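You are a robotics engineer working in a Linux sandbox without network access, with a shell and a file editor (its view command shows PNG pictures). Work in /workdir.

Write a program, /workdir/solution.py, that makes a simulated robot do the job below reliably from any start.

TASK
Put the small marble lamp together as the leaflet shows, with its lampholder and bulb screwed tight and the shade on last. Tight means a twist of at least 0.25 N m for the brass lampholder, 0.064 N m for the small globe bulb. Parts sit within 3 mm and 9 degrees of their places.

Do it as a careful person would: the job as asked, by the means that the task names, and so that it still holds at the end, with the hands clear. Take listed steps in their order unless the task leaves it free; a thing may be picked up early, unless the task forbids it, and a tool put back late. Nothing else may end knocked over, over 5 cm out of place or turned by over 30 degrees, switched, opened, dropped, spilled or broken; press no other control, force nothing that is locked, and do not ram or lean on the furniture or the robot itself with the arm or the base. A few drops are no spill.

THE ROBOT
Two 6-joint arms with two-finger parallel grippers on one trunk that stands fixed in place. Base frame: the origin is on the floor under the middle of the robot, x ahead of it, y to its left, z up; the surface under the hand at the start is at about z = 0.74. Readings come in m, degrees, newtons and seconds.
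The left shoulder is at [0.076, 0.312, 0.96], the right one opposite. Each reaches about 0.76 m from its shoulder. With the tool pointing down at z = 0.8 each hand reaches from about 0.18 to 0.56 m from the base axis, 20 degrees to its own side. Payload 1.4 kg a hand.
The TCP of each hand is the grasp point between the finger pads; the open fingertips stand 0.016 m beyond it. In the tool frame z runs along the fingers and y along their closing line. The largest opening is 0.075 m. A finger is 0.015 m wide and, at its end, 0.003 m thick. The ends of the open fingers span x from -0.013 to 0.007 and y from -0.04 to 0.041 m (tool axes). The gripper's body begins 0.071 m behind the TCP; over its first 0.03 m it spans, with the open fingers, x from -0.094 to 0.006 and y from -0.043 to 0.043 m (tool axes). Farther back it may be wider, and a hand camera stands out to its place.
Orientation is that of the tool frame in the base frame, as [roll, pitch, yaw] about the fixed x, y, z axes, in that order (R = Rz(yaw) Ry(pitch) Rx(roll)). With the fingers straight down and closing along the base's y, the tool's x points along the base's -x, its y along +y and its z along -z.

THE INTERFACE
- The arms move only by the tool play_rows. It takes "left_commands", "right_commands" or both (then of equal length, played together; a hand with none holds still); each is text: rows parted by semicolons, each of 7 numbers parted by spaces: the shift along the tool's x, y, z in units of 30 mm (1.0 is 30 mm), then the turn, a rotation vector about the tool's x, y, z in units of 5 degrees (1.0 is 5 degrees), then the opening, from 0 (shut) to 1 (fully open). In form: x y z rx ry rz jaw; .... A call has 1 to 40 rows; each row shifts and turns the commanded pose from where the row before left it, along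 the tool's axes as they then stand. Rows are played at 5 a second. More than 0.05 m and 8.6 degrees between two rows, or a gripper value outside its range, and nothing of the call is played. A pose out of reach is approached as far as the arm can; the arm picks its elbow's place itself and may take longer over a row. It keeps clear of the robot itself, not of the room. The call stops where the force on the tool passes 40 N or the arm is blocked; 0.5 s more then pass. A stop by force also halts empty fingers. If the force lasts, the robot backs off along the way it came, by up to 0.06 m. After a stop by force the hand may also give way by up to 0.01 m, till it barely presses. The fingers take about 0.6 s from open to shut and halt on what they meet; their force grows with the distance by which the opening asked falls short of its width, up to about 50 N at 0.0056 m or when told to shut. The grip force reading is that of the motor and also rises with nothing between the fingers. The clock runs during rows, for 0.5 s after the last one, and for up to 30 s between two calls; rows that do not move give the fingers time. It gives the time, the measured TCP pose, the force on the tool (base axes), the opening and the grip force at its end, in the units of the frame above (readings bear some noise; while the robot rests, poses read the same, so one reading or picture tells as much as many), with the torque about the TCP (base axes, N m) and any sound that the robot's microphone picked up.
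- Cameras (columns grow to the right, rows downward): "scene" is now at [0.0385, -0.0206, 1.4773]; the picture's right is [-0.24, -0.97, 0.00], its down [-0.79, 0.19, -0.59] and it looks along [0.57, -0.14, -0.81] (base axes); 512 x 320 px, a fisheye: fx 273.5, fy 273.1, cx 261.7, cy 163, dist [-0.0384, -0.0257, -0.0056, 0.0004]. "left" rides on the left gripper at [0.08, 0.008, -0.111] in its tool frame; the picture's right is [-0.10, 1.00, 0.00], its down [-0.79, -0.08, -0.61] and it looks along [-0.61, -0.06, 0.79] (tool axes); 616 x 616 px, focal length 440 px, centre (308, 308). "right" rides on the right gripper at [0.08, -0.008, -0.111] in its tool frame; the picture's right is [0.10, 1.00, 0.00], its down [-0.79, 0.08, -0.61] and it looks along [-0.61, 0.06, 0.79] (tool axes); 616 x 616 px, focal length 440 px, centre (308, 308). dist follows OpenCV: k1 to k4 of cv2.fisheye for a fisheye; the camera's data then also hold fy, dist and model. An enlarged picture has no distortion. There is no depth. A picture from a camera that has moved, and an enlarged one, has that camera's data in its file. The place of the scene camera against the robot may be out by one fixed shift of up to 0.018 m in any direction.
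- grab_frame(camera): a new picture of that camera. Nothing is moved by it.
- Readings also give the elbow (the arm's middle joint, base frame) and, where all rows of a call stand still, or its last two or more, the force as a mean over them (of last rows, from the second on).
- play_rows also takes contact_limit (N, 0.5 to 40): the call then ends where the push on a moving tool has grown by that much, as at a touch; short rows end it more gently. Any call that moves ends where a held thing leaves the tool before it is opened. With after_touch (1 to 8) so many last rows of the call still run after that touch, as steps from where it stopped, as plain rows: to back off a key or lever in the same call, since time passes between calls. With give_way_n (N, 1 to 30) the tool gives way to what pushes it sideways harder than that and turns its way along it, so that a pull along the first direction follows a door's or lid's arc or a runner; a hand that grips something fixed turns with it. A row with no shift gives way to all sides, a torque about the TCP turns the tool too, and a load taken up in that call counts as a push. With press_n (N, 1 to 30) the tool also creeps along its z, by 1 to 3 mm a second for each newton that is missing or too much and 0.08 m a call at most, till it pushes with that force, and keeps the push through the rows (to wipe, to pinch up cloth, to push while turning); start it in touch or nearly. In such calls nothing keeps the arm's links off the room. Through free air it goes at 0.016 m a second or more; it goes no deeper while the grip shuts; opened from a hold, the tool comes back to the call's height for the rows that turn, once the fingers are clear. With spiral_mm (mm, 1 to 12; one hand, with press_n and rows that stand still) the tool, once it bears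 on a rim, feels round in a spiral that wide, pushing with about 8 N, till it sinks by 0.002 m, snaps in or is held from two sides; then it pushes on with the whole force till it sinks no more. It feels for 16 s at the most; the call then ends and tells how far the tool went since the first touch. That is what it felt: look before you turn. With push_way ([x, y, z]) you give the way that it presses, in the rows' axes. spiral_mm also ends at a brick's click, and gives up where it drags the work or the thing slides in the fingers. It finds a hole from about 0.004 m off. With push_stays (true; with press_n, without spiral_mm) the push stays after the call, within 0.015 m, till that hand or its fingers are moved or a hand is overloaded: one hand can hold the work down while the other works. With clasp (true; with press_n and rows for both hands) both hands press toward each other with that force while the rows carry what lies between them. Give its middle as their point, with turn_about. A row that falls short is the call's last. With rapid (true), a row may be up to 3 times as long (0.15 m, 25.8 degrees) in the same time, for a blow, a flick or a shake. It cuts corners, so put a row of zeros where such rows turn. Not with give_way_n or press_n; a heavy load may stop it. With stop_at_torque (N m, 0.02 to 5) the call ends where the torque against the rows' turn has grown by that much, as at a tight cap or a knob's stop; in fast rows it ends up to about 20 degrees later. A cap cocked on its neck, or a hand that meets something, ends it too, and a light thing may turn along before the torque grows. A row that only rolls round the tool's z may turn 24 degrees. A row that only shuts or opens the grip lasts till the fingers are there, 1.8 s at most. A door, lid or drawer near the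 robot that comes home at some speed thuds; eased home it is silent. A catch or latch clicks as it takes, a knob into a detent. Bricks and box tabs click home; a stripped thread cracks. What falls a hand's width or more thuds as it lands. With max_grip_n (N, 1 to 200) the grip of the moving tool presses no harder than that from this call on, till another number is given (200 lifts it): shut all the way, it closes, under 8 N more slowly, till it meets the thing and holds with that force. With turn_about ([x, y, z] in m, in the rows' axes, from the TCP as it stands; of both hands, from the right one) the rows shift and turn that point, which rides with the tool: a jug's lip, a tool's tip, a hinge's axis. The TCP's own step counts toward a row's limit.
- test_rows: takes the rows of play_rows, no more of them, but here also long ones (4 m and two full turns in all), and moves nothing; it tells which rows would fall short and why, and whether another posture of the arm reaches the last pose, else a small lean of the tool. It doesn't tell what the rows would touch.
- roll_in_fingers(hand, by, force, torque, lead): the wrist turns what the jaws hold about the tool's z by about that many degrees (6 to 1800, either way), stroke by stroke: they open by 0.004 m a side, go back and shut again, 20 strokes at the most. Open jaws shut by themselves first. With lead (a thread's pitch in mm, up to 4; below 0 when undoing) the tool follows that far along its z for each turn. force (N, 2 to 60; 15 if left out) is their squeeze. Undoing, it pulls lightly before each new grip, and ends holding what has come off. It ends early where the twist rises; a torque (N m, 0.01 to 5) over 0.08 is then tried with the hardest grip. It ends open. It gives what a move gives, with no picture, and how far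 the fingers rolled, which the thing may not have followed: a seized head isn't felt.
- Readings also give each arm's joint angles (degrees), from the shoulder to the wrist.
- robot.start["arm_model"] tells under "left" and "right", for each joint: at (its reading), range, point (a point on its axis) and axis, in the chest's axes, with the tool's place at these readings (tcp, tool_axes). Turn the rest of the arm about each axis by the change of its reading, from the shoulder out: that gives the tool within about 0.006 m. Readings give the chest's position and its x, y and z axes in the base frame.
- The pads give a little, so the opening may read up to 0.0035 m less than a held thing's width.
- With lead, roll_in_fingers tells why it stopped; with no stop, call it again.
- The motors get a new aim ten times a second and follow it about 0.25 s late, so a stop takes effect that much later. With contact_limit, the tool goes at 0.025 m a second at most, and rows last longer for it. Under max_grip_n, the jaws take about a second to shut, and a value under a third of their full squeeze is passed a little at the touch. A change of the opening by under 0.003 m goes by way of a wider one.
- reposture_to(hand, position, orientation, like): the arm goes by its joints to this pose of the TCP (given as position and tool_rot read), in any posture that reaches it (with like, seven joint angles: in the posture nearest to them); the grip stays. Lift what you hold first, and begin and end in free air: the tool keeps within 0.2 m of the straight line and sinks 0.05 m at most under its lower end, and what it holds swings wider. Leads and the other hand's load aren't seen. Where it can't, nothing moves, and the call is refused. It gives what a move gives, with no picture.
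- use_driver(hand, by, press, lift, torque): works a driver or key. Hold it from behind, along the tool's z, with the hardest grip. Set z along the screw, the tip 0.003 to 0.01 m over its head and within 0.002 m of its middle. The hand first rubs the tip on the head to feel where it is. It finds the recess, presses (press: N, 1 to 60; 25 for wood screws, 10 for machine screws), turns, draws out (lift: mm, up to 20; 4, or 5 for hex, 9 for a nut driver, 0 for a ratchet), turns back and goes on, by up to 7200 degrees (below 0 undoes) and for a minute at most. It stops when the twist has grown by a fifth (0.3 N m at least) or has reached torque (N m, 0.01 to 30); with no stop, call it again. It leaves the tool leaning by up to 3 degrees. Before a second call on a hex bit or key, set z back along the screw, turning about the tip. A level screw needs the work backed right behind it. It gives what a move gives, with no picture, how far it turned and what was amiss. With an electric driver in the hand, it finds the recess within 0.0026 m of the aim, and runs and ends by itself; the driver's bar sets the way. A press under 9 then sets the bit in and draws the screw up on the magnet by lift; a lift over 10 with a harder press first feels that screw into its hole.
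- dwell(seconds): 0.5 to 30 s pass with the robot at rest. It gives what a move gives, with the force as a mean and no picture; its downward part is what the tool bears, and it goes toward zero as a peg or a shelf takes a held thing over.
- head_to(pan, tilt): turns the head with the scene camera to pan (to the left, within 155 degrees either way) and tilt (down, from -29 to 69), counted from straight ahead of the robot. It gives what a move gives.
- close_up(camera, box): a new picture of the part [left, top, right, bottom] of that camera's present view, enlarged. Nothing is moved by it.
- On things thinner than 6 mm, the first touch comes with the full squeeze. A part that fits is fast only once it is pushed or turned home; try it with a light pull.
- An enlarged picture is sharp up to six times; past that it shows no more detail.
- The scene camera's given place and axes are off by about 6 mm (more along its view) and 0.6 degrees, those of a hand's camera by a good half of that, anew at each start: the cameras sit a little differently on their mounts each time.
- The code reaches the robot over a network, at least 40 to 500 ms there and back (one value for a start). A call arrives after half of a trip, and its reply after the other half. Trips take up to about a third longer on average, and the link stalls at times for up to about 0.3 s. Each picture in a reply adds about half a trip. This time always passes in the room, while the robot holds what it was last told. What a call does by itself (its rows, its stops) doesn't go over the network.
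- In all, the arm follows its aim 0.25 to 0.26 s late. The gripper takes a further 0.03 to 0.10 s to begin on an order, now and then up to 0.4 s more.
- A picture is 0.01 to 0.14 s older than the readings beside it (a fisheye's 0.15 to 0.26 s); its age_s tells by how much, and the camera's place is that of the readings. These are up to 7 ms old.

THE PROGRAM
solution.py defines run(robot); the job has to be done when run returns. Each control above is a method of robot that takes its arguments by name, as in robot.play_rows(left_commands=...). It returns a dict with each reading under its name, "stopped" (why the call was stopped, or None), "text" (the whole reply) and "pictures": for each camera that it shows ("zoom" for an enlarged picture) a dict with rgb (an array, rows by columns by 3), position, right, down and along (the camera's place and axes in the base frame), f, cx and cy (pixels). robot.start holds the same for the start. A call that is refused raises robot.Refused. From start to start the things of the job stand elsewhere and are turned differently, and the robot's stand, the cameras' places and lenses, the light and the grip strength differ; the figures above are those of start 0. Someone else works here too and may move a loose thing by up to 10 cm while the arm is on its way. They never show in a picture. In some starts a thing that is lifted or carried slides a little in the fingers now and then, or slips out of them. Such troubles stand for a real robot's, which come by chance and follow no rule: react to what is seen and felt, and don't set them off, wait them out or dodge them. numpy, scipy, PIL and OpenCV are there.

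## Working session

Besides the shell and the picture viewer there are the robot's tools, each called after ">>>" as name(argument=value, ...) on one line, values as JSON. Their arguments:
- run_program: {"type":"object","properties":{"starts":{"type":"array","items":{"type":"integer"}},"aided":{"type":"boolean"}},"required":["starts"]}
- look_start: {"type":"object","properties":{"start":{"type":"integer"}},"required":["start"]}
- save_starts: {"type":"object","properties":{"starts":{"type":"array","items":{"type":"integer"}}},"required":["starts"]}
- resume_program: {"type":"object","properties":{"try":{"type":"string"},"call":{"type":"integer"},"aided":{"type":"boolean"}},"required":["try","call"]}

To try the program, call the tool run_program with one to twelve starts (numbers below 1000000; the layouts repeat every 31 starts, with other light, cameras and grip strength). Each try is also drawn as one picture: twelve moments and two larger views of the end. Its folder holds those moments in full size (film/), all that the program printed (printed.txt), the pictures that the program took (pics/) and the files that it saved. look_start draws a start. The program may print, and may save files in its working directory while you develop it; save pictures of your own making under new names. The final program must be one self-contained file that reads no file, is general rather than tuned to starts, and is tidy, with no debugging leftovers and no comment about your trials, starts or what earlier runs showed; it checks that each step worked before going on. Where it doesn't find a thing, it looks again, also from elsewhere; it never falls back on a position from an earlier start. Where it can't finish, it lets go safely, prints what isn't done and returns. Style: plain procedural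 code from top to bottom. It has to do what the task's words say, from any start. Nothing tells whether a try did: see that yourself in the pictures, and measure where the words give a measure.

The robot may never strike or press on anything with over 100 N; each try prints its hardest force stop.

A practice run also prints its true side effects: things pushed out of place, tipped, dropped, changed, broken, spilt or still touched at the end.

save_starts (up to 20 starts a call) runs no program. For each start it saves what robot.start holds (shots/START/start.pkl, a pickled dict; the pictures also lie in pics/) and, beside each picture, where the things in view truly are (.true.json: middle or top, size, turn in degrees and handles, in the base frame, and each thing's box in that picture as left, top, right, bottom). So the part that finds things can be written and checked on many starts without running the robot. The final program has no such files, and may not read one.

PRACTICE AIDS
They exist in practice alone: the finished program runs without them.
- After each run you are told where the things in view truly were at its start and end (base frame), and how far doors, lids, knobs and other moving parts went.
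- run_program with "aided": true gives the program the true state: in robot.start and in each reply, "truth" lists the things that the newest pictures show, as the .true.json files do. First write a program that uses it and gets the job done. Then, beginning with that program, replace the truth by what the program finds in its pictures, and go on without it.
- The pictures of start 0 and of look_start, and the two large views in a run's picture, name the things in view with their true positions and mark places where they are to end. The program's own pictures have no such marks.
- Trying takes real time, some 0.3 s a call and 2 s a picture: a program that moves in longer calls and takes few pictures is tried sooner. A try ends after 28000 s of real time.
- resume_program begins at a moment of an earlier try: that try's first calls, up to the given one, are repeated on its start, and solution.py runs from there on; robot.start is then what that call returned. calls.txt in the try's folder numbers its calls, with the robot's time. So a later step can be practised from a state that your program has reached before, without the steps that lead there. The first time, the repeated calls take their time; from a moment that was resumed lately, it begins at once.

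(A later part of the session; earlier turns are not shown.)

```bash
cd /workdir; cat src/40_arm.py src/50_motion.py
```

```text
# ---------------------------------------------------------------- the arm's geometry

JOINT_LOW = np.array([-148, -88, 2, -88, -88, -118]) * DEG
JOINT_HIGH = np.array([148, 118, 175, 88, 88, 118]) * DEG


def joints_for(hand, T):
    """Joint angles for tool poses, the points (base, shoulder, elbow, wrist, hand's root) and the joints' axes."""
    p, x, z = T[..., :3, 3], T[..., :3, 0], T[..., :3, 2]
    base = np.array([0.06, 0.3 * SIDE[hand], 0.96]) + 0 * p
    root = p - 0.044 * x - 0.1663 * z
    out = unit((root - base) * [1, 1, 0])
    side = np.cross(UP, out)
    swing = (z * side).sum(-1)
    link = unit(z - swing[..., None] * side)
    wrist, shoulder = root - 0.074 * link, base + 0.02 * out
    ahead, above = ((wrist - shoulder) * out).sum(-1), (wrist - shoulder)[..., 2]
    span, upper, fore = np.hypot(ahead, above), 0.264, np.hypot(0.245, 0.06)
    lift = np.arctan2(ahead, above) - np.arccos(np.clip((upper ** 2 + span ** 2 - fore ** 2) / (2 * upper * span), -1, 1))
    bend = np.arccos(np.clip((span ** 2 - upper ** 2 - fore ** 2) / (2 * upper * fore), -1, 1)) + np.arctan2(0.06, 0.245)
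    pitch = wrap(np.arctan2((link * out).sum(-1), link[..., 2]) - lift - bend)
    hinge = np.cross(link, side)
    roll = np.arctan2((np.cross(-hinge, x) * z).sum(-1), -(hinge * x).sum(-1))
    elbow = shoulder + upper * (np.sin(lift)[..., None] * out + np.cos(lift)[..., None] * UP)
    angles = np.stack([np.arctan2(out[..., 1], out[..., 0]), lift, bend, pitch, np.arcsin(swing.clip(-1, 1)), roll], -1)
    return angles, np.stack([base, shoulder, elbow, wrist, root, root], -2), np.stack([UP + 0 * p, side, side, side, hinge, z], -2)


def joint_room(arm, T):
    """How far the nearest joint reads from its end, or the elbow from being stretched out."""
    angles = joints_for(arm["name"], T)[0] + arm["misread"]
    return np.minimum(np.minimum(angles - JOINT_LOW, JOINT_HIGH - angles).min(-1), (angles[..., 2] - 24 * DEG) / 2)


def within_range(hand, T):
    """The pose, turned on its spot as far as it takes to keep the joints off their ends."""
    for _ in range(4):
        angles, _, axes = joints_for(hand, T)
        T = pose(T[:3, 3], rot((angles.clip(JOINT_LOW + DEG, JOINT_HIGH - DEG) - angles) @ axes) @ T[:3, :3])
    return T


def finger_shape(side):
    levels = [(17, -7, 4), (-14, -31, 10), (-38, -44, 20), (-71, -94, 28)]
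    return [solid([(x, side * y, z) for z, far, thick in pair for x in (far, 7) for y in (-0.3, thick)])
            for pair in zip(levels, levels[1:])]


def finger_lines(side):
    """A finger's outline as the hand's own camera sees it."""
    return [wire(*[(6, side * y, z) for y, z in ((0.5, 16), (2, 16), (3, 13.7), (8.6, -14), (18.7, -38))]),
            wire((-5.5, 0, 15.2), (-13, 0, 7.5), (-27, 0, -11), (-40, 0, -35))]


FINGERS = [finger_shape(1), finger_shape(-1)]
FINGER_LINES = [finger_lines(1), finger_lines(-1)]
PALM = [box((-94, 6), (-50, 50), (-100, -56)), box((-76, -12), (-32, 32), (-200, -100))]
STICK = [box((-12, 78), (-12, 12), (-126, -112)), box((74, 102), (-20, 20), (-135, -107))]
LINKS = [[square((70, -35), (70, 300))],
         [solid([(x, y, z) for z, top in ((-35, -90), (285, -35)) for x in (top, 35) for y in (-35, 35)])],
         [square((70, -35), (70, 110)), box((-85, -30), (-32, 32), (42, 106))]]
TRUNK = {"shape": [box((-200, 162), (-400, 400), (830, 860))], "T": np.eye(4)}
CAMERA = np.array([0.08, 0, -0.111])


def fingers_at(T, opening, shapes=FINGERS):
    return [{"shape": shape, "T": T @ pose([0, side * opening / 2, 0])} for shape, side in zip(shapes, (1, -1))]


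def hand_bodies(T, opening):
    return [{"shape": PALM, "T": T}] + fingers_at(T, opening)


def arm_bodies(hand, T, opening):
    _, points, axes = joints_for(hand, T)
    ways = unit(points[2:5] - points[1:4])
    links = [{"shape": shape, "T": pose(p, np.c_[np.cross(axes[1], z), axes[1], z])}
             for shape, p, z in zip(LINKS, points[1:4], ways)]
    return hand_bodies(T, opening) + [{"shape": STICK, "T": T}] + links


def hand_balls(opening):
    """Balls (x, y, z, radius) that fill the hand, in the tool's frame."""
    fingers = [(x, side * (opening / MM / 2 + r), z, r) for side in (1, -1)
               for z, far, r, n in ((14, -5, 2, 3), (5, -13, 2.7, 4), (-6, -20, 3.6, 4), (-18, -27, 5, 4),
                                    (-32, -32, 8, 3), (-48, -58, 11, 3), (-64, -84, 12, 5)) for x in np.linspace(6 - r, far, n)]
    palm = [(x, y, -80, 18) for x in (-10, -44, -78) for y in (-36, -12, 12, 36)]
    body = [(-44, 0, z, 40) for z in (-110, -140, -170)]
    camera = [(x, 0, -119, 10) for x in (10, 30, 50, 70)] + [(88, y, -121, 15) for y in (-8, 8)]
    return np.array(fingers + palm + body + camera) * MM


def clearance(centres, radii, bodies):
    """For each set of balls, the least gap to the bodies; gaps over 5 cm aren't told apart."""
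    gaps = np.full(centres.shape[:-1], 0.05) + radii
    for body in bodies:
        local = apply(inv(body["T"]), centres)
        for piece in body["shape"]:
            if piece["hides"]:
                near = ((local - piece["middle"]) ** 2).sum(-1) < (piece["radius"] + gaps) ** 2
                planes = piece["planes"]
                gaps[near] = np.minimum(gaps[near], (local[near] @ planes[:, :3].T + planes[:, 3]).max(-1))
    return (gaps - radii).min(-1)


def room(arm, poses, balls, bodies):
    """The arm's gap to the bodies, the table and the robot itself at each pose, which must also be clear as it reads."""
    poses = np.asarray(poses)
    _, points, axes = joints_for(arm["name"], poses)
    links = [points[:, k] + share * (points[:, k + 1] - points[:, k]) for k, share in
             ((1, 0.7), (2, 0), (2, 0.25), (2, 0.5), (2, 0.75), (3, 0), (3, 0.5))] + [points[:, 4] + 0.055 * axes[:, 4]]
    centres = np.concatenate([poses[:, None, :3, 3] + balls[:, :3] @ poses[:, :3, :3].transpose(0, 2, 1),
                              np.stack(links, 1)], 1)
    radii = np.r_[balls[:, 3], np.full(len(links), 0.045)]
    bulky = radii > 0.009
    table = (centres[:, bulky, 2] - radii[bulky]).min(1) - TABLE
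    as_read = centres + np.cross((arm["misread"] @ axes)[:, None], centres) + (arm["misread"] @ np.cross(points, axes))[:, None]
    beyond = (np.array([centres, as_read]) - TRUNK["shape"][0]["points"].max(0)).clip(0)
    trunk = (np.hypot(beyond[..., 0], beyond[..., 2]) - radii).min((0, 2)) - 3 * MM
    camera = poses[:, :3, 3] + poses[:, :3, :3] @ CAMERA
    upper_arm = points[:, 1:2] + np.linspace(-0.4, 1, 15)[:, None] * (points[:, 2:3] - points[:, 1:2])
    own = np.linalg.norm(upper_arm - camera[:, None], axis=2).min(1) - 0.075
    gap = np.min([clearance(centres, radii, bodies), table, trunk], axis=0)
    return np.where(own > 0, gap, -1.0)


def jacobian(hand, T, about):
    _, points, axes = joints_for(hand, T)
    return np.vstack([np.cross(axes, about - points).T, axes.T])


def error_model(hand, T, load, about):
    """The twist about a point that each unknown error of the arm gives to its camera.

    The errors are: joint offsets, joint scales, joint sag under weight, the place of the whole arm,
    a remainder that holds only near the present pose and, last, the camera's place on the hand.
    """
    def shifted(point, axes=np.eye(3)):
        return np.block([[axes, np.cross(axes.T, about - point).T], [np.zeros((3, 3)), axes]])

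    angles, points, axes = joints_for(hand, T)
    J = jacobian(hand, T, about)
    weights = [(15, points[1:3].mean(0)), (10, points[2:4].mean(0)), (4.5, points[3:5].mean(0)), (4, points[4]),
               (7, apply(T, [-0.042, 0, -0.085])), (load, T[:3, 3])]
    torques = [sum(np.cross(at - points[j], -UP * weight) @ axes[j] for weight, at in weights[j - 1:]) for j in range(1, 5)]
    return np.hstack([J, J * (angles - [0, 0.4, 1.8, 0.6, 0, 0]), J[:, 1:5] * torques, shifted(points[0]),
                      shifted(T[:3, 3]), shifted(apply(T, CAMERA), T[:3, :3])])


ERROR_SPREAD = np.r_[[2.2 * DEG] * 6, [0.6 * DEG] * 6, np.array([0.1, 0.1, 0.6, 1]) * DEG,
                     np.array([15, 15, 6]) * MM, np.array([0.4, 0.4, 0.8]) * DEG,
                     [1.2 * MM] * 3, [0.3 * DEG] * 3, [4 * MM] * 3, [0.45 * DEG] * 3]
NEARBY, MOUNT = slice(-12, -6), slice(-6, None)


# ---------------------------------------------------------------- moving

FULL_OPENING = 0.075
JOINT_STIFFNESS = np.array([80.0, 80.0, 80.0, 10.0, 10.0, 10.0])
JOINT_FRICTION = np.array([0.2, 0.35, 0.35, 0.05, 0.03, 0.03])


def read_pose(reply, hand):
    turn = Rotation.from_euler("xyz", reply[hand + "_tool_rot"], degrees=True)
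    return pose(reply[hand + "_position"], turn.as_matrix())


def new_arm(hand, reply):
    """An arm's state. Its aim is where it should read; its command also makes up for the load that it bears."""
    T = read_pose(reply, hand)
    return {"name": hand, "read": T, "aim": T, "command": T, "opening": reply[hand + "_opening"], "jaw": FULL_OPENING,
            "held": None, "hold": None, "load": 0.0, "twist": 0.0, "stopped": False, "calibrated": False,
            "errors": np.zeros(len(ERROR_SPREAD)), "doubt": np.diag(ERROR_SPREAD ** 2), "misread": np.zeros(6)}


def true_pose(arm, read=None):
    """Where the tool really is when it reads so, as far as the pictures have taught."""
    read = arm["read"] if read is None else read
    twist = error_model(arm["name"], read, arm["load"], read[:3, 3])[:, :-6] @ arm["errors"][:-6]
    return twisted(read, twist, read[:3, 3])


def reading_for(arm, T):
    read = T
    for _ in range(3):
        read = read @ inv(true_pose(arm, read)) @ T
    return read


def take_readings(arm, reply):
    read = read_pose(reply, arm["name"])
    moved = twist_between(arm["read"], read, read[:3, 3])
    keep = np.ones(len(ERROR_SPREAD))
    keep[NEARBY] = np.exp(-np.linalg.norm(moved[:3]) / 0.3 - np.linalg.norm(moved[3:]) - 0.005)
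    arm["errors"] = arm["errors"] * keep
    arm["doubt"] = arm["doubt"] * np.outer(keep, keep) + np.diag((1 - keep ** 2) * ERROR_SPREAD ** 2)
    arm["read"], arm["opening"], arm["twist"] = read, reply[arm["name"] + "_opening"], reply[arm["name"] + "_torque"][2]
    if arm["held"]:
        arm["held"]["T"] = true_pose(arm) @ arm["grip"]


def load_point(arm, T):
    return middle_of(dict(arm["held"], T=T @ arm["grip"])) if arm["held"] else T[:3, 3]


def command_for(arm, aim):
    torques = jacobian(arm["name"], aim, load_point(arm, aim))[2] * arm["load"]
    give = jacobian(arm["name"], aim, aim[:3, 3]) @ (torques / JOINT_STIFFNESS)
    return within_range(arm["name"], twisted(aim, give, aim[:3, 3]))


def felt(arm):
    """The force and torque on the tool beyond its load, from how far the soft joints are off their command."""
    hand, read = arm["name"], arm["read"]
    J = jacobian(hand, read, load_point(arm, read))
    torques = JOINT_STIFFNESS * (joints_for(hand, read)[0] - joints_for(hand, arm["command"])[0]) + J[2] * arm["load"]
    weighted = J / JOINT_FRICTION ** 2
    return np.linalg.solve(weighted @ J.T + np.diag(np.array([3, 3, 5, 0.15, 0.15, 0.5]) ** -2), weighted @ torques)


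def rows_to(arm, commands):
    """Rows in whole tenths of a millimetre and of a degree, and the command that they add up to."""
    rows, now = [], arm["command"]
    for goal in commands:
        way = inv(now) @ goal
        count = int(max(np.linalg.norm(way[:3, 3]) / 0.04, np.linalg.norm(rotvec(way[:3, :3])) / (8 * DEG))) + 1
        for left in range(count, 0, -1):
            way = inv(now) @ goal
            shift, turn = (way[:3, 3] / left).round(4), (rotvec(way[:3, :3]) / left / DEG).round(1)
            rows.append(" ".join(f"{number:.5f}" for number in (*(shift / 0.03), *(turn / 5), arm["jaw"] / FULL_OPENING)))
            now = now @ pose(shift, rot(turn * DEG))
    return rows, now


def play(w, arm, aims, **options):
    """Take the arm through these aims. Returns why it stopped short, if it did."""
    rows, command = rows_to(arm, [command_for(arm, aim) for aim in aims])
    for first in range(0, len(rows), 40):
        reply = w["robot"].play_rows(**{arm["name"] + "_commands": ";".join(rows[first:first + 40])}, **options)
        for hand in HANDS:
            take_readings(w[hand], reply)
        if reply["stopped"] or "out of reach" in reply["text"]:
            arm["aim"], arm["command"], arm["stopped"] = arm["read"], command_for(arm, arm["read"]), True
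            return reply["stopped"] or "out of reach"
    arm["aim"], arm["command"] = aims[-1], command
    return None


def move(w, arm, aims, **options):
    stop = play(w, arm, aims, **options)
    if stop:
        raise RuntimeError(f"the {arm['name']} arm stopped: {stop}")


def way_to(arm, goal):
    now = true_pose(arm)
    return twist_between(now, goal, now[:3, 3])


def steer(w, arm, twist):
    """Shift the aim by what it takes to move the real tool by this twist."""
    now, count = true_pose(arm), int(np.linalg.norm(twist[:3]) / 0.015) + 1
    move(w, arm, [reading_for(arm, twisted(now, twist * (k + 1) / count, now[:3, 3])) @ inv(arm["read"]) @ arm["aim"]
                  for k in range(count)])


def settle(w, arm, goal, within=0.9 * MM):
    """In free air, work off what friction leaves between the tool and its goal."""
    for gain in (1.0, 0.9, 0.7, 0.7, 0.5, 0.5):
        way = way_to(arm, goal)
        if np.linalg.norm(felt(arm)[:3]) > 7:
            raise RuntimeError(f"the {arm['name']} hand touches something")
        if np.linalg.norm(way[:3]) < within and np.linalg.norm(way[3:]) < within / 0.075:
            return
        steer(w, arm, gain * way)


def lower(w, arm, goal, step, guided=False, force=2.5):
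    """Go straight down to the goal, or till the tool rests on something. Returns the height that is left.

    A guided tool is held on its line by what it carries, so it isn't steered sideways.
    """
    for _ in range(int(-way_to(arm, goal)[2] / step) + 12):
        way = way_to(arm, goal)
        if way[2] > -0.5 * MM or felt(arm)[2] > force:
            break
        twist = way * (0 if guided else 0.6)
        twist[2] = max(way[2] - 0.5 * MM, -step)
        steer(w, arm, twist)
    return -way_to(arm, goal)[2]


def lift(w, arm, height):
    steer(w, arm, np.r_[UP * height, 0, 0, 0])


def set_jaw(w, arm, opening, **options):
    arm["jaw"] = float(np.clip(opening, 0, FULL_OPENING))
    move(w, arm, [arm["aim"]] * 2, **options)


def bear_down(w, arm, force):
    """Leave the held part's weight to what it rests on, and press it down lightly."""
    arm["load"] = -force
    move(w, arm, [arm["read"]])


def let_go(w, arm, opening):
    """Stop pushing but keep any twist, so that nothing is turned back, and open the fingers."""
    arm["held"], arm["load"], arm["aim"] = None, 0.0, pose(arm["read"][:3, 3], arm["aim"][:3, :3])
    set_jaw(w, arm, opening)


def find_command(w, arm):
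    """After a stop the command is only roughly known: it lies midway between where the arm rests coming from either side."""
    aim, about, lags = arm["aim"], arm["aim"][:3, 3], []
    for side in (1, -1):
        away = twisted(aim, jacobian(arm["name"], aim, about) @ np.array([1, 1, -1, 2, 2, 2]) * side * DEG, about)
        move(w, arm, [away, away, aim, aim])
        lags.append(twist_between(aim, arm["read"], about))
    arm["aim"], arm["command"] = (twisted(T, np.mean(lags, axis=0), about) for T in (aim, arm["command"]))
    arm["stopped"] = False


def stance_of(hand, T):
    """A pose as bearing, distance and height from the arm's base, heading against that bearing, and slant."""
    out, heading = T[:3, 3] - [0.06, 0.3 * SIDE[hand], 0], yaw_of(T)
    bearing = np.arctan2(out[1], out[0])
    slant = np.arctan2(T[:2, 2] @ [np.cos(heading), np.sin(heading)], -T[2, 2])
    return np.array([bearing, np.hypot(*out[:2]), out[2], wrap(heading - bearing), slant])


def pose_at(hand, stance):
    bearing, distance, height, heading, slant = stance
    place = [0.06 + distance * np.cos(bearing), 0.3 * SIDE[hand] + distance * np.sin(bearing), height]
    return pose(place, tool_axes(bearing + heading, slant))


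def things_but(w, *apart):
    return [thing for thing in w["things"] if not any(thing is one for one in apart)]


def obstacles(w, arm):
    other = w[OTHER[arm["name"]]]
    return things_but(w, arm["held"]) + arm_bodies(other["name"], true_pose(other), other["opening"])


def load_balls(kind, grip):
    points = np.concatenate([piece["points"] for piece in SHAPES[kind] if piece["hides"]])
    points = points[::len(points) // 40 + 1]
    points = np.r_[points, (points + points.mean(0) * [0, 0, 1]) / 2, points * [0, 0, 1]]
    return np.c_[apply(grip, points), np.full(len(points), 4 * MM)]


def detours(start, end):
    """Lists of stances to pass on the way: none, ones over the top, and scattered ones."""
    found = [[]]
    for height in np.arange(max(start[2], end[2]), 1.2, 0.035):
        for distance in (1.0, 0.45, 0.36, 0.28):
            for calm in (1.0, 0.4):
                found.append([[s[0], min(s[1], distance), height, s[3] * calm, s[4] * calm + (1 - calm) * 45 * DEG]
                              for s in (start, end)])
    scatter = np.random.default_rng(0).normal(size=(150, 2, 5)) * [8 * DEG, 0.05, 0.08, 20 * DEG, 12 * DEG]
    scatter[..., 2] = np.abs(scatter[..., 2])
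    return found + list(scatter + [start, end])


def eased(length):
    """Marks from 0 to this length, at most 1 apart and closer together at both ends."""
    count = np.arange(int(length) + 6)
    strides = np.minimum(np.minimum(count, count[::-1]) + 1, 6)
    return np.r_[0, np.cumsum(strides)] * length / strides.sum()


def route(w, arm, goal):
    """Poses along a short way to the goal that keeps well clear of things and of the joints' ends."""
    hand, bodies = arm["name"], obstacles(w, arm)
    balls = hand_balls(max(arm["opening"], arm["jaw"]))
    if arm["held"]:
        balls = np.r_[balls, load_balls(arm["held"]["kind"], arm["grip"])]
    start, end = stance_of(hand, true_pose(arm)), stance_of(hand, goal)
    stride = np.array([3 * DEG, 0.02, 0.02, 5 * DEG, 5 * DEG]) * (0.8 if arm["held"] else 1.1)
    best = (np.inf, None)
    for detour in detours(start, end):
        stances = np.array([start, *detour, end])
        marks = np.r_[0, np.cumsum(np.abs(np.diff(stances, axis=0) / stride).max(1) + 1e-6)]
        if marks[-1] + 3 > best[0]:
            continue
        steps = eased(marks[-1])
        poses = np.array([pose_at(hand, stance) for stance in np.array([np.interp(steps, marks, s) for s in stances.T]).T])
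        joints = joint_room(arm, poses)
        if joints.min() < min(joints[0], joints[-1], 9 * DEG) - 1 * DEG:
            continue
        gaps = room(arm, poses, balls, bodies)
        ends, away = gaps[[0, -1], None].clip(-0.008), np.array([steps, steps[::-1]])
        needed = np.where(away < 7, ends, 1).min(0).clip(None, 0.013) - 0.004
        wanted = (ends + 0.004 * away).min(0).clip(None, 0.035)
        if (gaps > needed)[away.min(0) > 1].all():
            best = min(best, (marks[-1] + (wanted - gaps.clip(-0.008)).clip(0).sum() / MM, poses), key=lambda entry: entry[0])
    if best[1] is None:
        raise RuntimeError(f"the {hand} arm has no free way")
    return [*best[1][1:-1], goal]


def travel(w, arm, goal):
    aims = [reading_for(arm, T) for T in route(w, arm, goal)]
    move(w, arm, aims + aims[-1:])


def park(w, arm):
    side = SIDE[arm["name"]]
    goal = pose([0.17, 0.56 * side, 0.98], tool_axes(50 * DEG * side, 20 * DEG))
    if np.linalg.norm(way_to(arm, goal)[:3]) > 0.04:
        travel(w, arm, goal)
    if arm["stopped"]:
        find_command(w, arm)
```

```bash
cd /workdir; cat src/60_look.py
```

```text
# ---------------------------------------------------------------- looking

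STANDING = firmness([1.5, 1.5, 0.2], [FLAT, FLAT, 1.5])
THREADED = firmness([0.5, 0.5, 3], [0.2, 0.2, 1.5])


def scene_view(w, box):
    picture = w["robot"].close_up(camera="scene", box=[int(edge) for edge in box])["pictures"]["zoom"]
    view = make_view(picture, w["scene"])
    arms = [body for hand in HANDS for body in arm_bodies(hand, true_pose(w[hand]), w[hand]["opening"])]
    view["arms"] = [dict(body, T=inv(view["T"]) @ body["T"]) for body in arms + [TRUNK]]
    return view


def scene_close_up(w, point, radius):
    """An enlarged view of the scene camera round a point."""
    lens = w["lens"]
    x, y, z = apply(inv(w["scene"] @ camera_pose(lens)), point)
    angle = np.arctan2(np.hypot(x, y), z)
    angle *= 1 + sum(k * angle ** (2 * n + 2) for n, k in enumerate(lens["dist"]))
    half = np.clip(lens["f"] * radius / np.linalg.norm([x, y, z]), 42, 155)
    middle = [lens["cx"], lens["cy"]] + lens["f"] * angle * unit(np.array([x, y]))
    middle = middle.clip(half, np.array(lens["rgb"].shape[1::-1]) - half)
    return scene_view(w, [*(middle - half), *(middle + half)])


def table_view(w):
    """A sharp view of the whole table."""
    w["lens"] = w["robot"].grab_frame(camera="scene")["pictures"]["scene"]
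    return mosaic([scene_view(w, [left, top, left + 136, top + 136]) for left in (72, 190, 308) for top in (56, 136)])


def level_scene(w, view):
    """Correct the scene camera so that the things found stand upright on the table, and the trunk's edge is in its place."""
    ties = [(thing, None, thing["T"], firmness([50, 50, FLAT], [FLAT, FLAT, 3])) for thing in w["things"]]
    bodies = [thing for thing in w["things"] if thing["kind"] != "leaflet"]
    adjust([view], bodies, [], [(view, None, view["read"], firmness(12, 0.6))] + ties, view["T"][:3, 3], (6, 5, 4, 3, 2, 2, 1.5))
    trunk = dict(TRUNK, shape=[wire((162, -200, 860), (162, 200, 860))])
    lay_on(view, trunk, [], [0], 0.025)
    for thing in w["things"] + [view]:
        thing["T"] = pose(trunk["T"][:3, 3] * [-1, 0, 0]) @ thing["T"]
    w["scene"] = view["T"] @ inv(view["read"])
    for leaflet in things_of(w, "leaflet"):
        lay_on(view, leaflet, bodies, [-2 * DEG, 0, 2 * DEG], 0.04)


def things_of(w, kind):
    return [thing for thing in w["things"] if thing["kind"] == kind]


def missing(w, kind):
    """How many things of this kind should be on the table and aren't accounted for."""
    return (EXTRAS + ORDER[w["done"]:]).count(kind) - len(things_of(w, kind))


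def find_all(w, view, colours, *kinds):
    """Find the missing things of these kinds, the surest first.

    Once the work has begun, parts may have fallen over, or onto the tray.
    """
    while any(missing(w, kind) for kind in kinds):
        rests, known = [(kind, 0) for kind in kinds], w["things"]
        if w["done"] or w["tried"]:
            rests += [(hold["kind"], hold["tilt"]) for hold in HOLDS if hold["kind"] in kinds and hold["tilt"]]
            known = things_but(w, *things_of(w, "tray"))
        found = [find(view, colours, kind, w["lamp"]["shape"] if kind == "foot" else SHAPES[kind],
                      known if kind == ORDER[w["done"]] else w["things"], tilt) for kind, tilt in rests if missing(w, kind)]
        thing = max(found, key=lambda entry: entry["likeness"])
        if thing["likeness"] < 0.25:
            return
        w["things"].append(thing)


def find_bands(w, view, colours):
    """Bands that lie on the tray's ridges."""
    for tray in things_of(w, "tray"):
        for y in (-0.07, 0, 0.07):
            band = {"kind": "band", "shape": SHAPES["band"], "T": tray["T"] @ pose([0, y, RIDGE])}
            lay_on(view, band, w["things"], [-2 * DEG, 0, 2 * DEG], 0.004)
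            known = any(np.linalg.norm(middle_of(other) - middle_of(band)) < 0.02 for other in things_of(w, "band"))
            if missing(w, "band") and not known and coloured(view, band, [], colours) > 0.6 and support(view, band, [])[0] > 0.3:
                w["things"].append(band)


def in_place(view, thing, things, colours):
    others = [other for other in things if other is not thing and other["kind"] != "tray"]
    share, count = support(view, thing, things)
    return coloured(view, thing, others, colours) > 0.45 and (share > 0.4 or count < 8)


def on_lamp(w, part):
    off = np.linalg.norm(part["T"][:2, 3] - w["lamp"]["T"][:2, 3])
    return off < 0.012 and 0.01 < height_of(part) < ENTRY[w["done"]] - 0.004


def find_on_lamp(w, view, colours):
    """The part of the present step, if it has been left at some height on the lamp or has fallen on its plate."""
    step, kind, foot = w["done"], ORDER[w["done"]], w["lamp"]["T"]
    tries = [{"kind": kind, "shape": SHAPES[kind], "T": raised(foot, height)}
             for height in np.arange(SEAT[step], ENTRY[step] - 0.004, MM)]
    for hold, x, y in product(HOLDS, (-0.04, 0, 0.04), (-0.04, 0, 0.04)):
        if hold["kind"] == kind and (x or y):
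            part = dict(tries[0], T=foot @ pose([x, y, PLATE]) @ resting(SHAPES[kind], hold["tilt"]))
            lay_on(view, part, w["things"], turns_to_try(kind, hold["tilt"]), 0.025)
            if 0.02 < np.abs(apply(inv(foot), middle_of(part))[:2]).max() < 0.067 and support(view, part, w["things"])[1] > 25:
                tries.append(part)
    part = max(tries, key=lambda thing: support(view, thing, w["things"])[0] * coloured(view, thing, [], colours))
    if support(view, part, w["things"])[0] > 0.55 and coloured(view, part, [], colours) > 0.6:
        w["things"].append(part)


def turn_by_marks(w, thing, marks, turns):
    """Give the thing the one of these turns at which its brass marks stand out, if one clearly does."""
    view, scores = scene_close_up(w, middle_of(thing), 0.1), np.zeros(len(turns))
    _, green, blue = np.moveaxis(np.log(cv2.GaussianBlur(view["rgb"], (0, 0), 1.5) + 4), 2, 0)
    for k, turn in enumerate(turns):
        eye, points = view["T"][:3, 3], apply(thing["T"] @ upright([0, 0, 0], turn), marks * MM)
        seen = ~hidden(eye, 0.99 * points[0] + 0.01 * eye, w["things"]) & ~behind_arms(view, points[0])
        yellow = sample(green - blue, project(view, points))
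        scores[k] = (np.tanh((yellow[0] - yellow[1:].max(0)).clip(0) / 0.3) - 0.25) @ seen
    best = turns[scores.argmax()]
    if scores.max() > scores[np.abs(wrap(turns - best, 120 * DEG)) > 6 * DEG].max() + 4:
        thing["T"] = thing["T"] @ upright([0, 0, 0], best)


def see_spokes(w, shade):
    turn_by_marks(w, shade, SPOKES, np.arange(-60, 60, 0.5) * DEG)
    for arm in (w[hand] for hand in HANDS if w[hand]["held"] is shade):
        arm["grip"] = inv(true_pose(arm)) @ shade["T"]


def survey(w):
    """Keep the things that still show where they were, and find the others."""
    view, first = table_view(w), not any(w[hand]["calibrated"] for hand in HANDS)
    colours = colour_masks(view)
    held = [w[hand]["held"] for hand in HANDS if w[hand]["held"]]
    w["things"] = held + [thing for thing in things_but(w, *held) if in_place(view, thing, w["things"], colours)]
    for kind in ("leaflet", "foot"):
        find_all(w, view, colours, kind)
    if missing(w, "foot"):
        if first:
            w["robot"].head_to(pan=25 * (-1) ** len(w["troubles"]), tilt=55)
            w["things"] = []
        raise RuntimeError("the lamp's foot isn't in sight")
    w["lamp"] = things_of(w, "foot")[0]
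    if w["tried"] and missing(w, ORDER[w["done"]]):
        find_on_lamp(w, view, colours)
    for kind in ("shade", "tray"):
        find_all(w, view, colours, kind)
    if first:
        level_scene(w, view)
    find_bands(w, view, colours)
    for kinds in (["holder", "ring", "band"], ["taper", "flared", "bulb"], ["green"]):
        find_all(w, view, colours, *kinds)
    if first:
        level_scene(w, view)
    turn_by_marks(w, w["lamp"], DOT, np.arange(4) * 90 * DEG)
    for shade in things_of(w, "shade"):
        if not any(shade is part for part in held):
            see_spokes(w, shade)


def mount_of(arm):
    return twisted(np.eye(4), arm["errors"][MOUNT], CAMERA)


def hand_picture(w, arm):
    return w["robot"].grab_frame(camera=arm["name"])["pictures"][arm["name"]]


def hand_view(arm, picture):
    tool = true_pose(arm)
    view = make_view(picture, tool @ mount_of(arm) @ inv(arm["read"]))
    view["arms"] = hand_bodies(inv(view["T"]) @ tool, arm["opening"]) + [dict(TRUNK, T=inv(view["T"]))]
    return view


def learn(arm, model, twist, after):
    """Update the arm's errors from the twist that a fit gave its camera, and the covariance it left."""
    before = model @ arm["doubt"] @ model.T
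    gain = arm["doubt"] @ model.T @ np.linalg.inv(before)
    arm["errors"] = arm["errors"] + gain @ twist
    arm["doubt"] = arm["doubt"] - gain @ (before - after) @ gain.T


def see_fingers(arm, picture):
    """Learn the camera's place on the hand from where the fingers show."""
    view = hand_view(arm, picture)
    view["T"], view["arms"] = inv(true_pose(arm)) @ view["T"], []
    start, fingers = view["T"], fingers_at(np.eye(4), arm["opening"], FINGER_LINES)
    points, ways = (np.concatenate(part) for part in zip(*[outline(view, finger, []) for finger in fingers]))
    doubt = arm["doubt"][MOUNT, MOUNT]
    shift = best_shift(view, points, ways, 12000 * np.sqrt(doubt[1, 1]))[1]
    view["T"] = start @ pose(np.r_[-shift * 0.13 / view["f"], 0])
    after = adjust([view], fingers, [], [(view, None, start, np.linalg.inv(doubt))], CAMERA, (8, 6, 4, 3, 2, 1.5))
    if min(support(view, finger, [])[0] for finger in fingers) > 0.6:
        learn(arm, np.eye(len(ERROR_SPREAD))[MOUNT], twist_between(start, view["T"], CAMERA), after)


def in_fingers(arm):
    """How a held part may lie against where it is taken to be."""
    part = PARTS[arm["held"]["kind"]]
    return firmness([part["slide"], 0.7, 3], part["wobble"], rot(UP * yaw_of(true_pose(arm))))


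def borne_out(views, body, bodies):
    """The share of the body's outline that these views bear out; a glimpse of it counts for less."""
    shares, counts = np.array([support(view, body, bodies) for view in views]).T
    return shares @ np.sqrt(counts) / (np.sqrt(counts).sum() + 1)


def seek_in_fingers(arm, views, part, bodies):
    """Fit the held part anew, from all the ways in which it may have slid or turned between the fingers."""
    tool, start, slide = true_pose(arm), part["T"], 2 * PARTS[part["kind"]]["slide"]
    axes, about = rot(UP * yaw_of(tool)), apply(tool, np.array(arm["hold"]["pad"]) * MM)
    ways = product((-slide, 0, slide), (-12, -6, 0, 6), [0], (-10, 0, 10))
    if part["kind"] == "bulb":
        ways = product([0], (-6, 0), range(-30, 31, 10), range(-30, 31, 10))
    tries = [(borne_out(views, part, bodies) + 0.05, start)]
    for ahead, up, roll, pitch in ways:
        part["T"] = twisted(start, np.r_[axes @ [ahead, 0, up] * MM, axes @ [roll, pitch, 0] * DEG], about)
        for reaches in ((8, 5), (3, 1.5)):
            adjust(views, [part], bodies, [(part, None, part["T"], in_fingers(arm) / 4)], about, reaches)
        far = np.linalg.norm(twist_between(start, part["T"], about) * np.repeat([5, 0.25], 3))
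        tries.append((borne_out(views, part, bodies) - far, part["T"]))
    part["T"] = max(tries, key=lambda entry: entry[0])[1]


def look(w, arm, focus, from_head=False, picture=None):
    """Fit the hand's camera, the thing in focus and any held part to new pictures.

    Returns whether they all showed as expected; only then is anything learnt.
    """
    held, about = arm["held"], true_pose(arm)[:3, 3]
    view = hand_view(arm, picture or hand_picture(w, arm))
    start, model = view["T"], error_model(arm["name"], arm["read"], arm["load"], about)
    doubt = model @ arm["doubt"] @ model.T
    near = [thing for thing in w["things"] if thing is focus or thing is held or
            (thing["kind"] not in ("leaflet", "shade") and in_picture(view, project(view, middle_of(thing)), -60))]
    screens = [thing for thing in w["things"] if not any(thing is other for other in near)]
    views = [view] + ([scene_close_up(w, middle_of(held or focus) - UP * 0.03, 0.06 + width_of(held or focus) / 2)] if from_head else [])
    places = [v["T"] for v in views]
    swing = 3 * np.sqrt(np.trace(doubt[3:, 3:]) + np.trace(doubt[:3, :3]) / 0.2 ** 2)
    for coarse in (swing > 4 * DEG, swing <= 4 * DEG):
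        copies = [dict(thing) for thing in near]
        checked = [copy for copy, thing in zip(copies, near) if thing is focus or thing is held]
        for v, T in zip(views, places):
            v["T"] = T
        ties = [(view, None, start, np.linalg.inv(doubt))] + [(v, None, v["T"], firmness(0.8, 0.15)) for v in views[1:]]
        for copy, thing in zip(copies, near):
            firm = (in_fingers(arm) if thing is held else 100 * STANDING if thing is w["lamp"] else
                    THREADED if on_lamp(w, thing) else STANDING)
            ties.append((copy, view if thing is held else None, thing["T"], firm))
        if coarse:
            swing_camera(view, [copy for copy, thing in zip(copies, near) if thing is not held], screens, np.clip(swing, 5.5 * DEG, 12 * DEG))
            for copy, thing in zip(copies, near):
                if thing is held:
                    copy["T"] = view["T"] @ inv(start) @ thing["T"]
        after = adjust(views, copies, screens, ties, about, (12, 8, 6, 4, 3, 2, 1.5))
        for copy, thing in zip(copies, near):
            if thing is held and borne_out(views, copy, copies + screens) < 0.7:
                seek_in_fingers(arm, views, copy, copies + screens)
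        if all(borne_out(views, copy, copies + screens) > 0.46 for copy in checked):
            learn(arm, model, twist_between(start, view["T"], about), after[:6, :6])
            for copy, thing in zip(copies, near):
                if thing is held or (thing is focus and thing is not w["lamp"]):
                    thing["T"] = copy["T"]
            if held:
                arm["grip"] = inv(true_pose(arm)) @ held["T"]
            return True
    return False


def lies_askew(w, arm, part):
    """Fit a loose part anew, from all the ways in which it may lean on something. Tells whether one fits better."""
    picture = hand_picture(w, arm)
    look(w, arm, part, picture=picture)
    start, about, rough = part["T"], middle_of(part), []
    views = [hand_view(arm, picture), scene_close_up(w, about, 0.08)]
    best = max(borne_out(views, part, things_but(w, part)) + 0.15, 0.6)
    for turn in Rotation.from_quat(np.random.default_rng(0).normal(size=(3000, 4))).as_rotvec() if best < 0.9 else []:
        T = twisted(start, np.r_[UP * 0.005, turn], about)
        points, ways = outline(dict(views[0], arms=[]), dict(part, T=T), [], 10)
        if len(points) and (T[2, 2] > 0 or part["kind"] not in ("band", "green")):
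            score, shift = best_shift(views[0], points, ways, 50)
            rough.append((score, slid(views[0], T, about, shift)))
    for _, T in sorted(rough, key=lambda entry: entry[0])[-40:]:
        trial = dict(part, T=T)
        adjust(views, [trial], [], [(trial, None, T, firmness(5, 8))], about, (14, 10, 7, 5, 3, 1.5))
        if borne_out(views, trial, []) > best and levels_of(trial).min() > TABLE - 0.004:
            best = borne_out(views, trial, [])
            part["T"] = min((trial["T"] @ upright([0, 0, 0], turn) for turn in like_turns(part["kind"])), key=lambda T: T[2, 0])
    return part["T"] is not start


def search(w, kind):
    """Look over the table with the hands' cameras, for a part that the head doesn't see."""
    for hand, (x, y, heading) in product(HANDS, ((0.25, 0.22, -95), (0.5, 0.22, -70), (0.36, 0.25, 70))):
        arm, goal = w[hand], pose([x, y * SIDE[hand], 0.97], tool_axes(heading * DEG * SIDE[hand], 0))
        if missing(w, kind) and room(arm, [goal], hand_balls(FULL_OPENING), w["things"])[0] > 0.02:
            park(w, w[OTHER[hand]])
            arm["jaw"] = FULL_OPENING
            travel(w, arm, goal)
            view = hand_view(arm, hand_picture(w, arm))
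            colours = colour_masks(view)
            find_bands(w, view, colours)
            find_all(w, view, colours, kind)


def calibrate(w, arm):
    """Learn the arm's errors by looking at the lamp's foot from several sides."""
    hand, foot = arm["name"], w["lamp"]["T"][:3, 3]
    bearing, seen = stance_of(hand, w["lamp"]["T"])[0], 0
    for turn, slant, back, height, jaw in ((-30, 15, 0.15, 0.19, 0.07), (5, 25, 0.14, 0.17, 0.05), (40, 25, 0.13, 0.16, 0.065),
                                           (20, 45, 0.12, 0.14, 0.06)):
        heading = bearing - SIDE[hand] * turn * DEG
        goal = pose(foot + [-back * np.cos(heading), -back * np.sin(heading), height], tool_axes(heading, slant * DEG))
        if room(arm, [goal], hand_balls(FULL_OPENING), obstacles(w, arm))[0] > 0.025 and joint_room(arm, goal) > 6 * DEG:
            arm["jaw"] = jaw
            travel(w, arm, goal)
            picture = hand_picture(w, arm)
            see_fingers(arm, picture)
            if not look(w, arm, w["lamp"], picture=picture):
                break
            seen += 1
    if not seen:
        raise RuntimeError(f"the {hand} hand's camera doesn't show the lamp's foot")
    arm["calibrated"], arm["misread"] = True, joints_for(hand, arm["read"])[0] - joints_for(hand, true_pose(arm))[0]
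```

```bash
cd /workdir; cat src/70_plan.py src/90_debug.py
```

```text
# ---------------------------------------------------------------- choosing grasps

NOTCH = 15 * DEG
RELAY_COST = 12


def like_turns(kind):
    """The turns about its axis that leave the part the same."""
    return np.arange(0, 360, PARTS[kind]["alike"]) * DEG


def like_turn(kind, T):
    """The one of those turns that is nearest to the pose's."""
    return yaw_of(T) - wrap(yaw_of(T), PARTS[kind]["alike"] * DEG)


def spun(poses, turns):
    return np.array([upright([0, 0, 0], turn) for turn in turns])[:, None] @ poses


def hold_for(kind, T):
    return min((hold for hold in HOLDS if hold["kind"] == kind), key=lambda hold: abs(hold["tilt"] * DEG - lean_of(T)))


def grasps_for(hold):
    """Tool poses in the part's frame, by like turn and by way of gripping."""
    pad, spot, (least, most) = np.array(hold["pad"]) * MM, np.array(hold["spot"]) * MM, hold["slants"]
    ways = [pose(spot * [1, side, 1] - R @ pad, R) for side in ((1, -1) if spot[1] else (1,))
            for R in (tool_axes(0, slant * DEG) for slant in range(least, most + 1, 5))]
    if hold["kind"] == "shade":
        ways = [upright([0, 0, 0], k * NOTCH) @ way for k in range(8) for way in ways]
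    return spun(ways, like_turns(hold["kind"]))


def open_width(hold):
    return min(hold["width"] * MM + 0.022, FULL_OPENING)


def strain(arm, hold, tools, heights, bodies):
    """How awkward it is for the arm to go through these heights above each tool pose; infinite if it can't."""
    balls = np.unique(np.r_[hand_balls(open_width(hold)), hand_balls(hold["width"] * MM)], axis=0)
    poses = (np.array([pose(UP * height) for height in heights])[:, None, None] @ tools).reshape(-1, 4, 4)
    joints, bulky = joint_room(arm, poses), balls[:, 3] > 0.009
    cost, able = np.full(len(poses), np.inf), (joints > 3 * DEG) & (np.abs(poses[:, 2, 1]) < 0.55) & (poses[:, 2, 2] < -0.1)
    if able.any():
        gap, fingers = (room(arm, poses[able], some, bodies) for some in (balls[bulky], balls[~bulky]))
        cramp = 3 * (1 - gap / 0.025).clip(0) ** 2 + 20 * (1 - gap / (6 * MM)).clip(0)
        bend = 6 * (1 - joints[able] / (15 * DEG)).clip(0) ** 2 + 20 * poses[able, 2, 1] ** 2
        cost[able] = np.where(np.minimum(gap, fingers) > 0, cramp + bend, np.inf)
    return cost.reshape(len(heights), *tools.shape[:2]).max(0)


def picking_cost(w, arm, part, hold, tools):
    bodies = things_but(w, part, w["lamp"] if on_lamp(w, part) else None)
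    cost = strain(arm, hold, tools, np.linspace(0, hold["hover"] * MM, 3), bodies)
    targets = tools[..., :3, 3].reshape(-1, 3)
    cameras = targets + (tools[..., :3, :3] @ CAMERA).reshape(-1, 3) + UP * hold["hover"] * MM
    return cost + 20 * hidden(cameras, targets, [TRUNK]).reshape(cost.shape)


def drop_of(step, grasps):
    """How far above its seat the part must be let go, for the rod not to meet the palm."""
    tip = ((ROD_TOP - SEAT[step]) * UP - grasps[..., :3, 3]) * grasps[..., :3, 2]
    return ((tip.sum(-1) + 0.056) / np.minimum(grasps[..., 2, 2], -0.01)).clip(0)


def placing_cost(w, arm, part, hold, grasps):
    step = w["done"]
    seat, bodies = raised(w["lamp"]["T"], SEAT[step]), things_but(w, part, w["lamp"])
    tools = seat @ grasps
    cost = strain(arm, hold, tools, np.linspace(0, ENTRY[step] - SEAT[step] + 0.025, 4), bodies)
    if part["kind"] in THREADS:
        cost += strain(arm, hold, seat @ upright([0, 0, 0], -2 * NOTCH) @ grasps, [0], bodies)
    drop, slant = drop_of(step, grasps) / MM, np.arctan2(-tools[..., 2, 0], -tools[..., 2, 2]) / DEG
    hidden_from_head = tools[..., 1, 1] ** 2
    cost += drop / 8 + ((slant - 40) / 35) ** 2 + 1.5 * hidden_from_head
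    return np.where((drop > 15) | (slant < -12) | (slant > 78), np.inf, cost)


def best_grasp(w, part, T):
    """The cheapest way to take the part from this pose: cost, arm and grasp.

    A grasp with which the part can't go on the lamp costs more, as it must be put down and taken anew.
    """
    hold, choices = hold_for(part["kind"], T), []
    overhangs = part["kind"] == "band" and abs(T[2, 3] - TABLE - RIDGE) < 3 * MM
    grasps = raised(grasps_for(hold), -4 * MM * overhangs)
    tools, relay = T @ grasps, RELAY_COST + 8 * (grasps[0, :, 2, 2] + 0.85) ** 2
    for arm in (w[hand] for hand in HANDS):
        cost = picking_cost(w, arm, part, hold, tools) + np.minimum(placing_cost(w, arm, part, hold, grasps).min(0), relay)
        for hand, tool in w["tried"]:
            cost += 1.5 * (hand == arm["name"]) * (np.abs(tools - tool).max((2, 3)) < 0.2)
        choices.append((cost.min(), arm, grasps[np.unravel_index(cost.argmin(), cost.shape)]))
    return min(choices, key=lambda entry: entry[0])


def best_yaw(w, arm):
    """How to turn the held part on the lamp; None if the arm can't put it there as it is held."""
    turns = like_turns(arm["held"]["kind"])
    cost = placing_cost(w, arm, arm["held"], arm["hold"], spun([inv(arm["grip"])], turns))[:, 0]
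    return turns[cost.argmin()] if cost.min() < RELAY_COST + 2 else None


def best_spot(w, arm):
    """A free place on the table for the held part, and a way to rest there, from which it is easy to take on."""
    part, grasp, choices = arm["held"], inv(arm["grip"]), []
    places = table_grid(0.04)[3:11, 7:-6].reshape(-1, 3)
    gaps = clearance(places[:, None] + UP * [[0.01], [0.06]], np.full(2, 0.75 * width_of(part)), things_but(w, part))
    frames = np.array([[upright(place, yaw) for yaw in np.arange(24) * NOTCH] for place in places])
    tilts = [hold["tilt"] for hold in HOLDS if hold["kind"] == part["kind"] and hold["tilt"] <= arm["hold"]["tilt"]]
    for tilt, flip in ((tilt, flip) for tilt in tilts for flip in ((0, np.pi) if tilt % 180 else (0,))):
        spots = frames @ resting(part["shape"], tilt) @ upright([0, 0, 0], flip - like_turn(part["kind"], grasp))
        cost = picking_cost(w, arm, part, arm["hold"], spots @ grasp)
        cost += np.where(gaps > 0.015, 2 - 40 * gaps, np.inf)[:, None] + tilt / 10
        for i, j in np.random.default_rng(len(w["troubles"])).permutation(np.argwhere(cost < cost.min() + 1.5))[:30]:
            choices.append((cost[i, j] + best_grasp(w, part, spots[i, j])[0] + abs(places[i, 1]), spots[i, j]))
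    if not choices:
        raise RuntimeError(f"there is no free place for the {part['kind']}")
    return min(choices, key=lambda entry: entry[0])[1]


def best_stroke(w, arm, yaw):
    """The first and the last yaw of a clockwise stroke that takes in the held part's present one."""
    part, yaws = arm["held"], yaw + np.arange(6, -7, -1) * NOTCH
    tools = raised(w["lamp"]["T"], SEAT[w["done"]]) @ spun([inv(arm["grip"])], yaws)
    cost = strain(arm, arm["hold"], tools, [0, 0.01], things_but(w, part, w["lamp"]))[:, 0].clip(0, 9)
    _, first, last = min((cost[a:b + 1].max() + 0.6 * (a - b) - 0.01 * a, yaws[a], yaws[b])
                         for a in range(7) for b in range(max(a + 2, 6), a + 7))
    return first, last


# ================================================================ practice only
import pickle, time, traceback, os, base64, zlib
np.set_printoptions(precision=4, suppress=True, linewidth=220)
DBG = {"n": 0, "calls": 0, "log": open("log.txt", "w"), "truth": {}, "w": None}
U6 = np.repeat([MM, DEG], 3)
KIND = {'tall marble taper': 'taper', 'brass band': 'band', 'green marble block': 'green', 'flared marble block': 'flared', 'small linen lampshade': 'shade', 'brass lampholder': 'holder', 'small globe bulb': 'bulb', 'marble lamp foot': 'foot'}
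def log(*a):
    print(f"[{DBG['calls']}]", *a, file=DBG["log"], flush=True)
def fmt(T):
    return f"{(T[:3,3]/MM).round(1)} yaw {yaw_of(T)/DEG:.1f} lean {lean_of(T)/DEG:.1f}"
def dbg_draw(view, bodies, screens=[]):
    im = np.ascontiguousarray(view['rgb'][..., ::-1]).astype(np.uint8)
    for b in bodies:
        p, _ = outline(view, b, bodies + screens, 5)
        for u, v in project(view, p): cv2.circle(im, (int(round(u * 16)), int(round(v * 16))), 12, (0, 0, 255), -1, cv2.LINE_AA, 4)
    return im
def dbg_save(name, ims):
    h = max(i.shape[0] for i in ims)
    cv2.imwrite(f"o{DBG['calls']:04d}_{name}.jpg", np.hstack([np.pad(i, ((0, h - i.shape[0]), (0, 0), (0, 0))) for i in ims]), [1, 88])
class Spy:
    def __init__(s, r): s.r = r; s.start = r.start; s.Refused = r.Refused
    def __getattr__(s, name):
        def f(**k):
            r = getattr(s.r, name)(**k); DBG["calls"] += 1; DBG["reply"] = r
            if r.get("truth") and r.get("pictures"): DBG["truth"] = r["truth"] + (DBG["truth"] if DBG.get("tcall") == DBG["calls"] - 1 else []); DBG["tcall"] = DBG["calls"]
            for t in r.get("truth") or [] if r.get("pictures") else []:
                old = DBG.setdefault("places", {}).setdefault(t["name"], [])
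                if t["foot_top_z"][0] < 0.758 and not any(np.linalg.norm(np.array(t["centre"]) - c) < 0.004 for c in old):
                    if DBG["calls"] > 10 and old: log("   ** MOVED", t["name"], t["centre"], t["yaw"], t["tilt"])
                    old.append(np.array(t["centre"]))
            if name not in ("grab_frame", "close_up", "test_rows"):
                DBG["move"] = r
                ex = ' | '.join(l for l in r['text'].split('\n') if not l.startswith(('left_', 'right_', 'time', 'chest', 'head', 'truth')) and 'joints allow' not in l)
                if ex or r["stopped"]: log("   !!", name, r["stopped"], ex[:400])
            return r
        return f
def hook(name):
    def deco(g):
        f = globals().get(name)
        if f: globals()[name] = lambda *a, **k: g(f, *a, **k)
    return deco
def truth_of(thing):
    ts = [t for t in DBG["truth"] if KIND.get(t["name"]) == thing["kind"]]
    if not ts: return ""
    t = min(ts, key=lambda t: np.linalg.norm(t["centre"] - middle_of(thing)))
    return f" TRUE {t['centre']} yaw {t['yaw']} tilt {t['tilt']} z {t['foot_top_z']} diff {((middle_of(thing) - t['centre']) / MM).round(1)}"
@hook("play")
def _(f, w, arm, commands, **k):
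    out = f(w, arm, commands, **k); r = DBG["move"]; h = arm["name"]
    if arm["held"]: DBG.setdefault("twists", []).append(arm["twist"])
    log(f"     {h[0]} t{r['time']:.0f} n{len(commands)} true {(true_pose(arm)[:3,3]/MM).round(1)} yaw {yaw_of(true_pose(arm))/DEG:.1f} lag {(twist_between(arm['aim'], arm['read'], arm['read'][:3,3])/U6).round(1)} F {felt(arm)[:3].round(1)} T {felt(arm)[3:].round(2)} Tz {r[h+'_torque'][2]} o {arm['opening']/MM:.1f} g {r[h+'_finger_force']}", k or "")
    return out
@hook("survey")
def _(f, w, *a, **k):
    t = time.process_time(); out = f(w, *a, **k)
    dbg_save("survey", [dbg_draw(DBG["table view"], w["things"])])
    log(f"survey cpu {time.process_time()-t:.1f}", (twist_between(np.eye(4), w["scene"], camera_pose(w["lens"])[:3, 3]) / U6).round(1))
    for th in w["things"]: log("  ", th["kind"], fmt(th["T"]), f"{th.get('likeness', 0):.2f}", truth_of(th))
    return out
@hook("route")
def _(f, w, arm, goal):
    t = time.process_time()
    try: return f(w, arm, goal)
    except RuntimeError: checkpoint(dict(w, goal=goal), "noway_" + arm["name"]); raise
    finally: DBG["route cpu"] = DBG.get("route cpu", 0) + time.process_time() - t
@hook("table_view")
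def _(f, *a, **k):
    DBG["table view"] = f(*a, **k); return DBG["table view"]
@hook("adjust")
def _(f, views, bodies, screens, *a, **k):
    out = f(views, bodies, screens, *a, **k); DBG["fit"] = views, bodies, screens; return out
@hook("see_fingers")
def _(f, arm, picture):
    out = f(arm, picture); (v,), b, _s = DBG["fit"]
    dbg_save("fingers", [dbg_draw(v, b)]); log("fingers", [round(support(v, x, [])[0], 2) for x in b], (arm["errors"][MOUNT] / U6).round(1))
    return out
@hook("look")
def _(f, w, arm, focus, *a, **k):
    T0 = true_pose(arm); g0 = arm.get("grip"); F0 = focus["T"]; t = time.process_time(); ok = f(w, arm, focus, *a, **k); t = time.process_time() - t
    views, copies, screens = DBG["fit"]
    dbg_save("look", [dbg_draw(v, copies, screens) for v in views])
    kinds = (focus["kind"], arm["held"] and arm["held"]["kind"])
    log("look", arm["name"], focus["kind"], ok, f"cpu {t:.1f}", [(c["kind"], *[f"{s:.2f}/{n}" for s, n in (support(v, c, copies + screens) for v in views)]) for c in copies if c["kind"] in kinds],
        "tool", (twist_between(T0, true_pose(arm), T0[:3, 3]) / U6).round(1), "focus", (twist_between(F0, focus["T"], F0[:3, 3]) / U6).round(1)[[0, 1, 2, 5]], truth_of(focus))
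    if arm["held"]: log("    held", fmt(arm["held"]["T"]), "in hand", (twist_between(g0, arm["grip"], np.zeros(3)) / U6).round(1), "to lamp", (apply(inv(w["lamp"]["T"]), arm["held"]["T"][:3, 3]) / MM).round(1), truth_of(arm["held"]))
    return ok
@hook("see_spokes")
def _(f, w, shade):
    y = yaw_of(shade["T"]); f(w, shade); log("spokes", f"{y/DEG:.1f} -> {yaw_of(shade['T'])/DEG:.1f}", truth_of(shade))
@hook("fit_part")
def _(f, w):
    checkpoint(w, w["done"]); log("==== step", w["done"], ORDER[w["done"]])
    return f(w)
@hook("assemble")
def _(f, w):
    try:
        if DBG.pop("resumed", 0):
            while w["done"] < len(ORDER): fit_part(w)
        else: f(w)
    except RuntimeError as e:
        log("TROUBLE", e, [fr.name for fr in traceback.extract_tb(e.__traceback__) if fr.name not in ("_", "<lambda>")]); checkpoint(w, "trouble"); raise
@hook("screw_in")
def _(f, w, arm, yaw):
    DBG["twists"] = []
    try: return f(w, arm, yaw)
    finally: log("screwed", len(DBG["twists"]), "median", np.median(DBG["twists"] or [0]), "last", DBG["twists"][-8:])
@hook("new_world")
def _(f, robot):
    if "STATE" in globals():
        w, DBG["calls"] = pickle.loads(zlib.decompress(base64.b64decode(STATE))); w["robot"] = robot; DBG["resumed"] = "trouble" not in STATE_NAME
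        w.setdefault("troubles", [])
        for h in HANDS: w[h]["hold"] = w[h].get("hold") or hold_for(ORDER[w["done"]], np.eye(4)); w[h].setdefault("calibrated", True); w[h].setdefault("misread", np.zeros(6))
    else: w = f(robot)
    DBG["w"] = w
    return w
def checkpoint(w, name):
    pickle.dump(({k: v for k, v in w.items() if k not in ("robot", "last look")}, DBG["calls"]), open(f"state_{DBG['calls']}_{name}.pkl", "wb"))
@hook("run")
def _(f, robot):
    t = time.time()
    try: f(Spy(robot))
    except Exception:
        log(traceback.format_exc()); print(traceback.format_exc()[-900:])
    log(f"real {time.time() - t:.0f} cpu {time.process_time():.0f} routes {DBG.get('route cpu', 0):.0f}")
```

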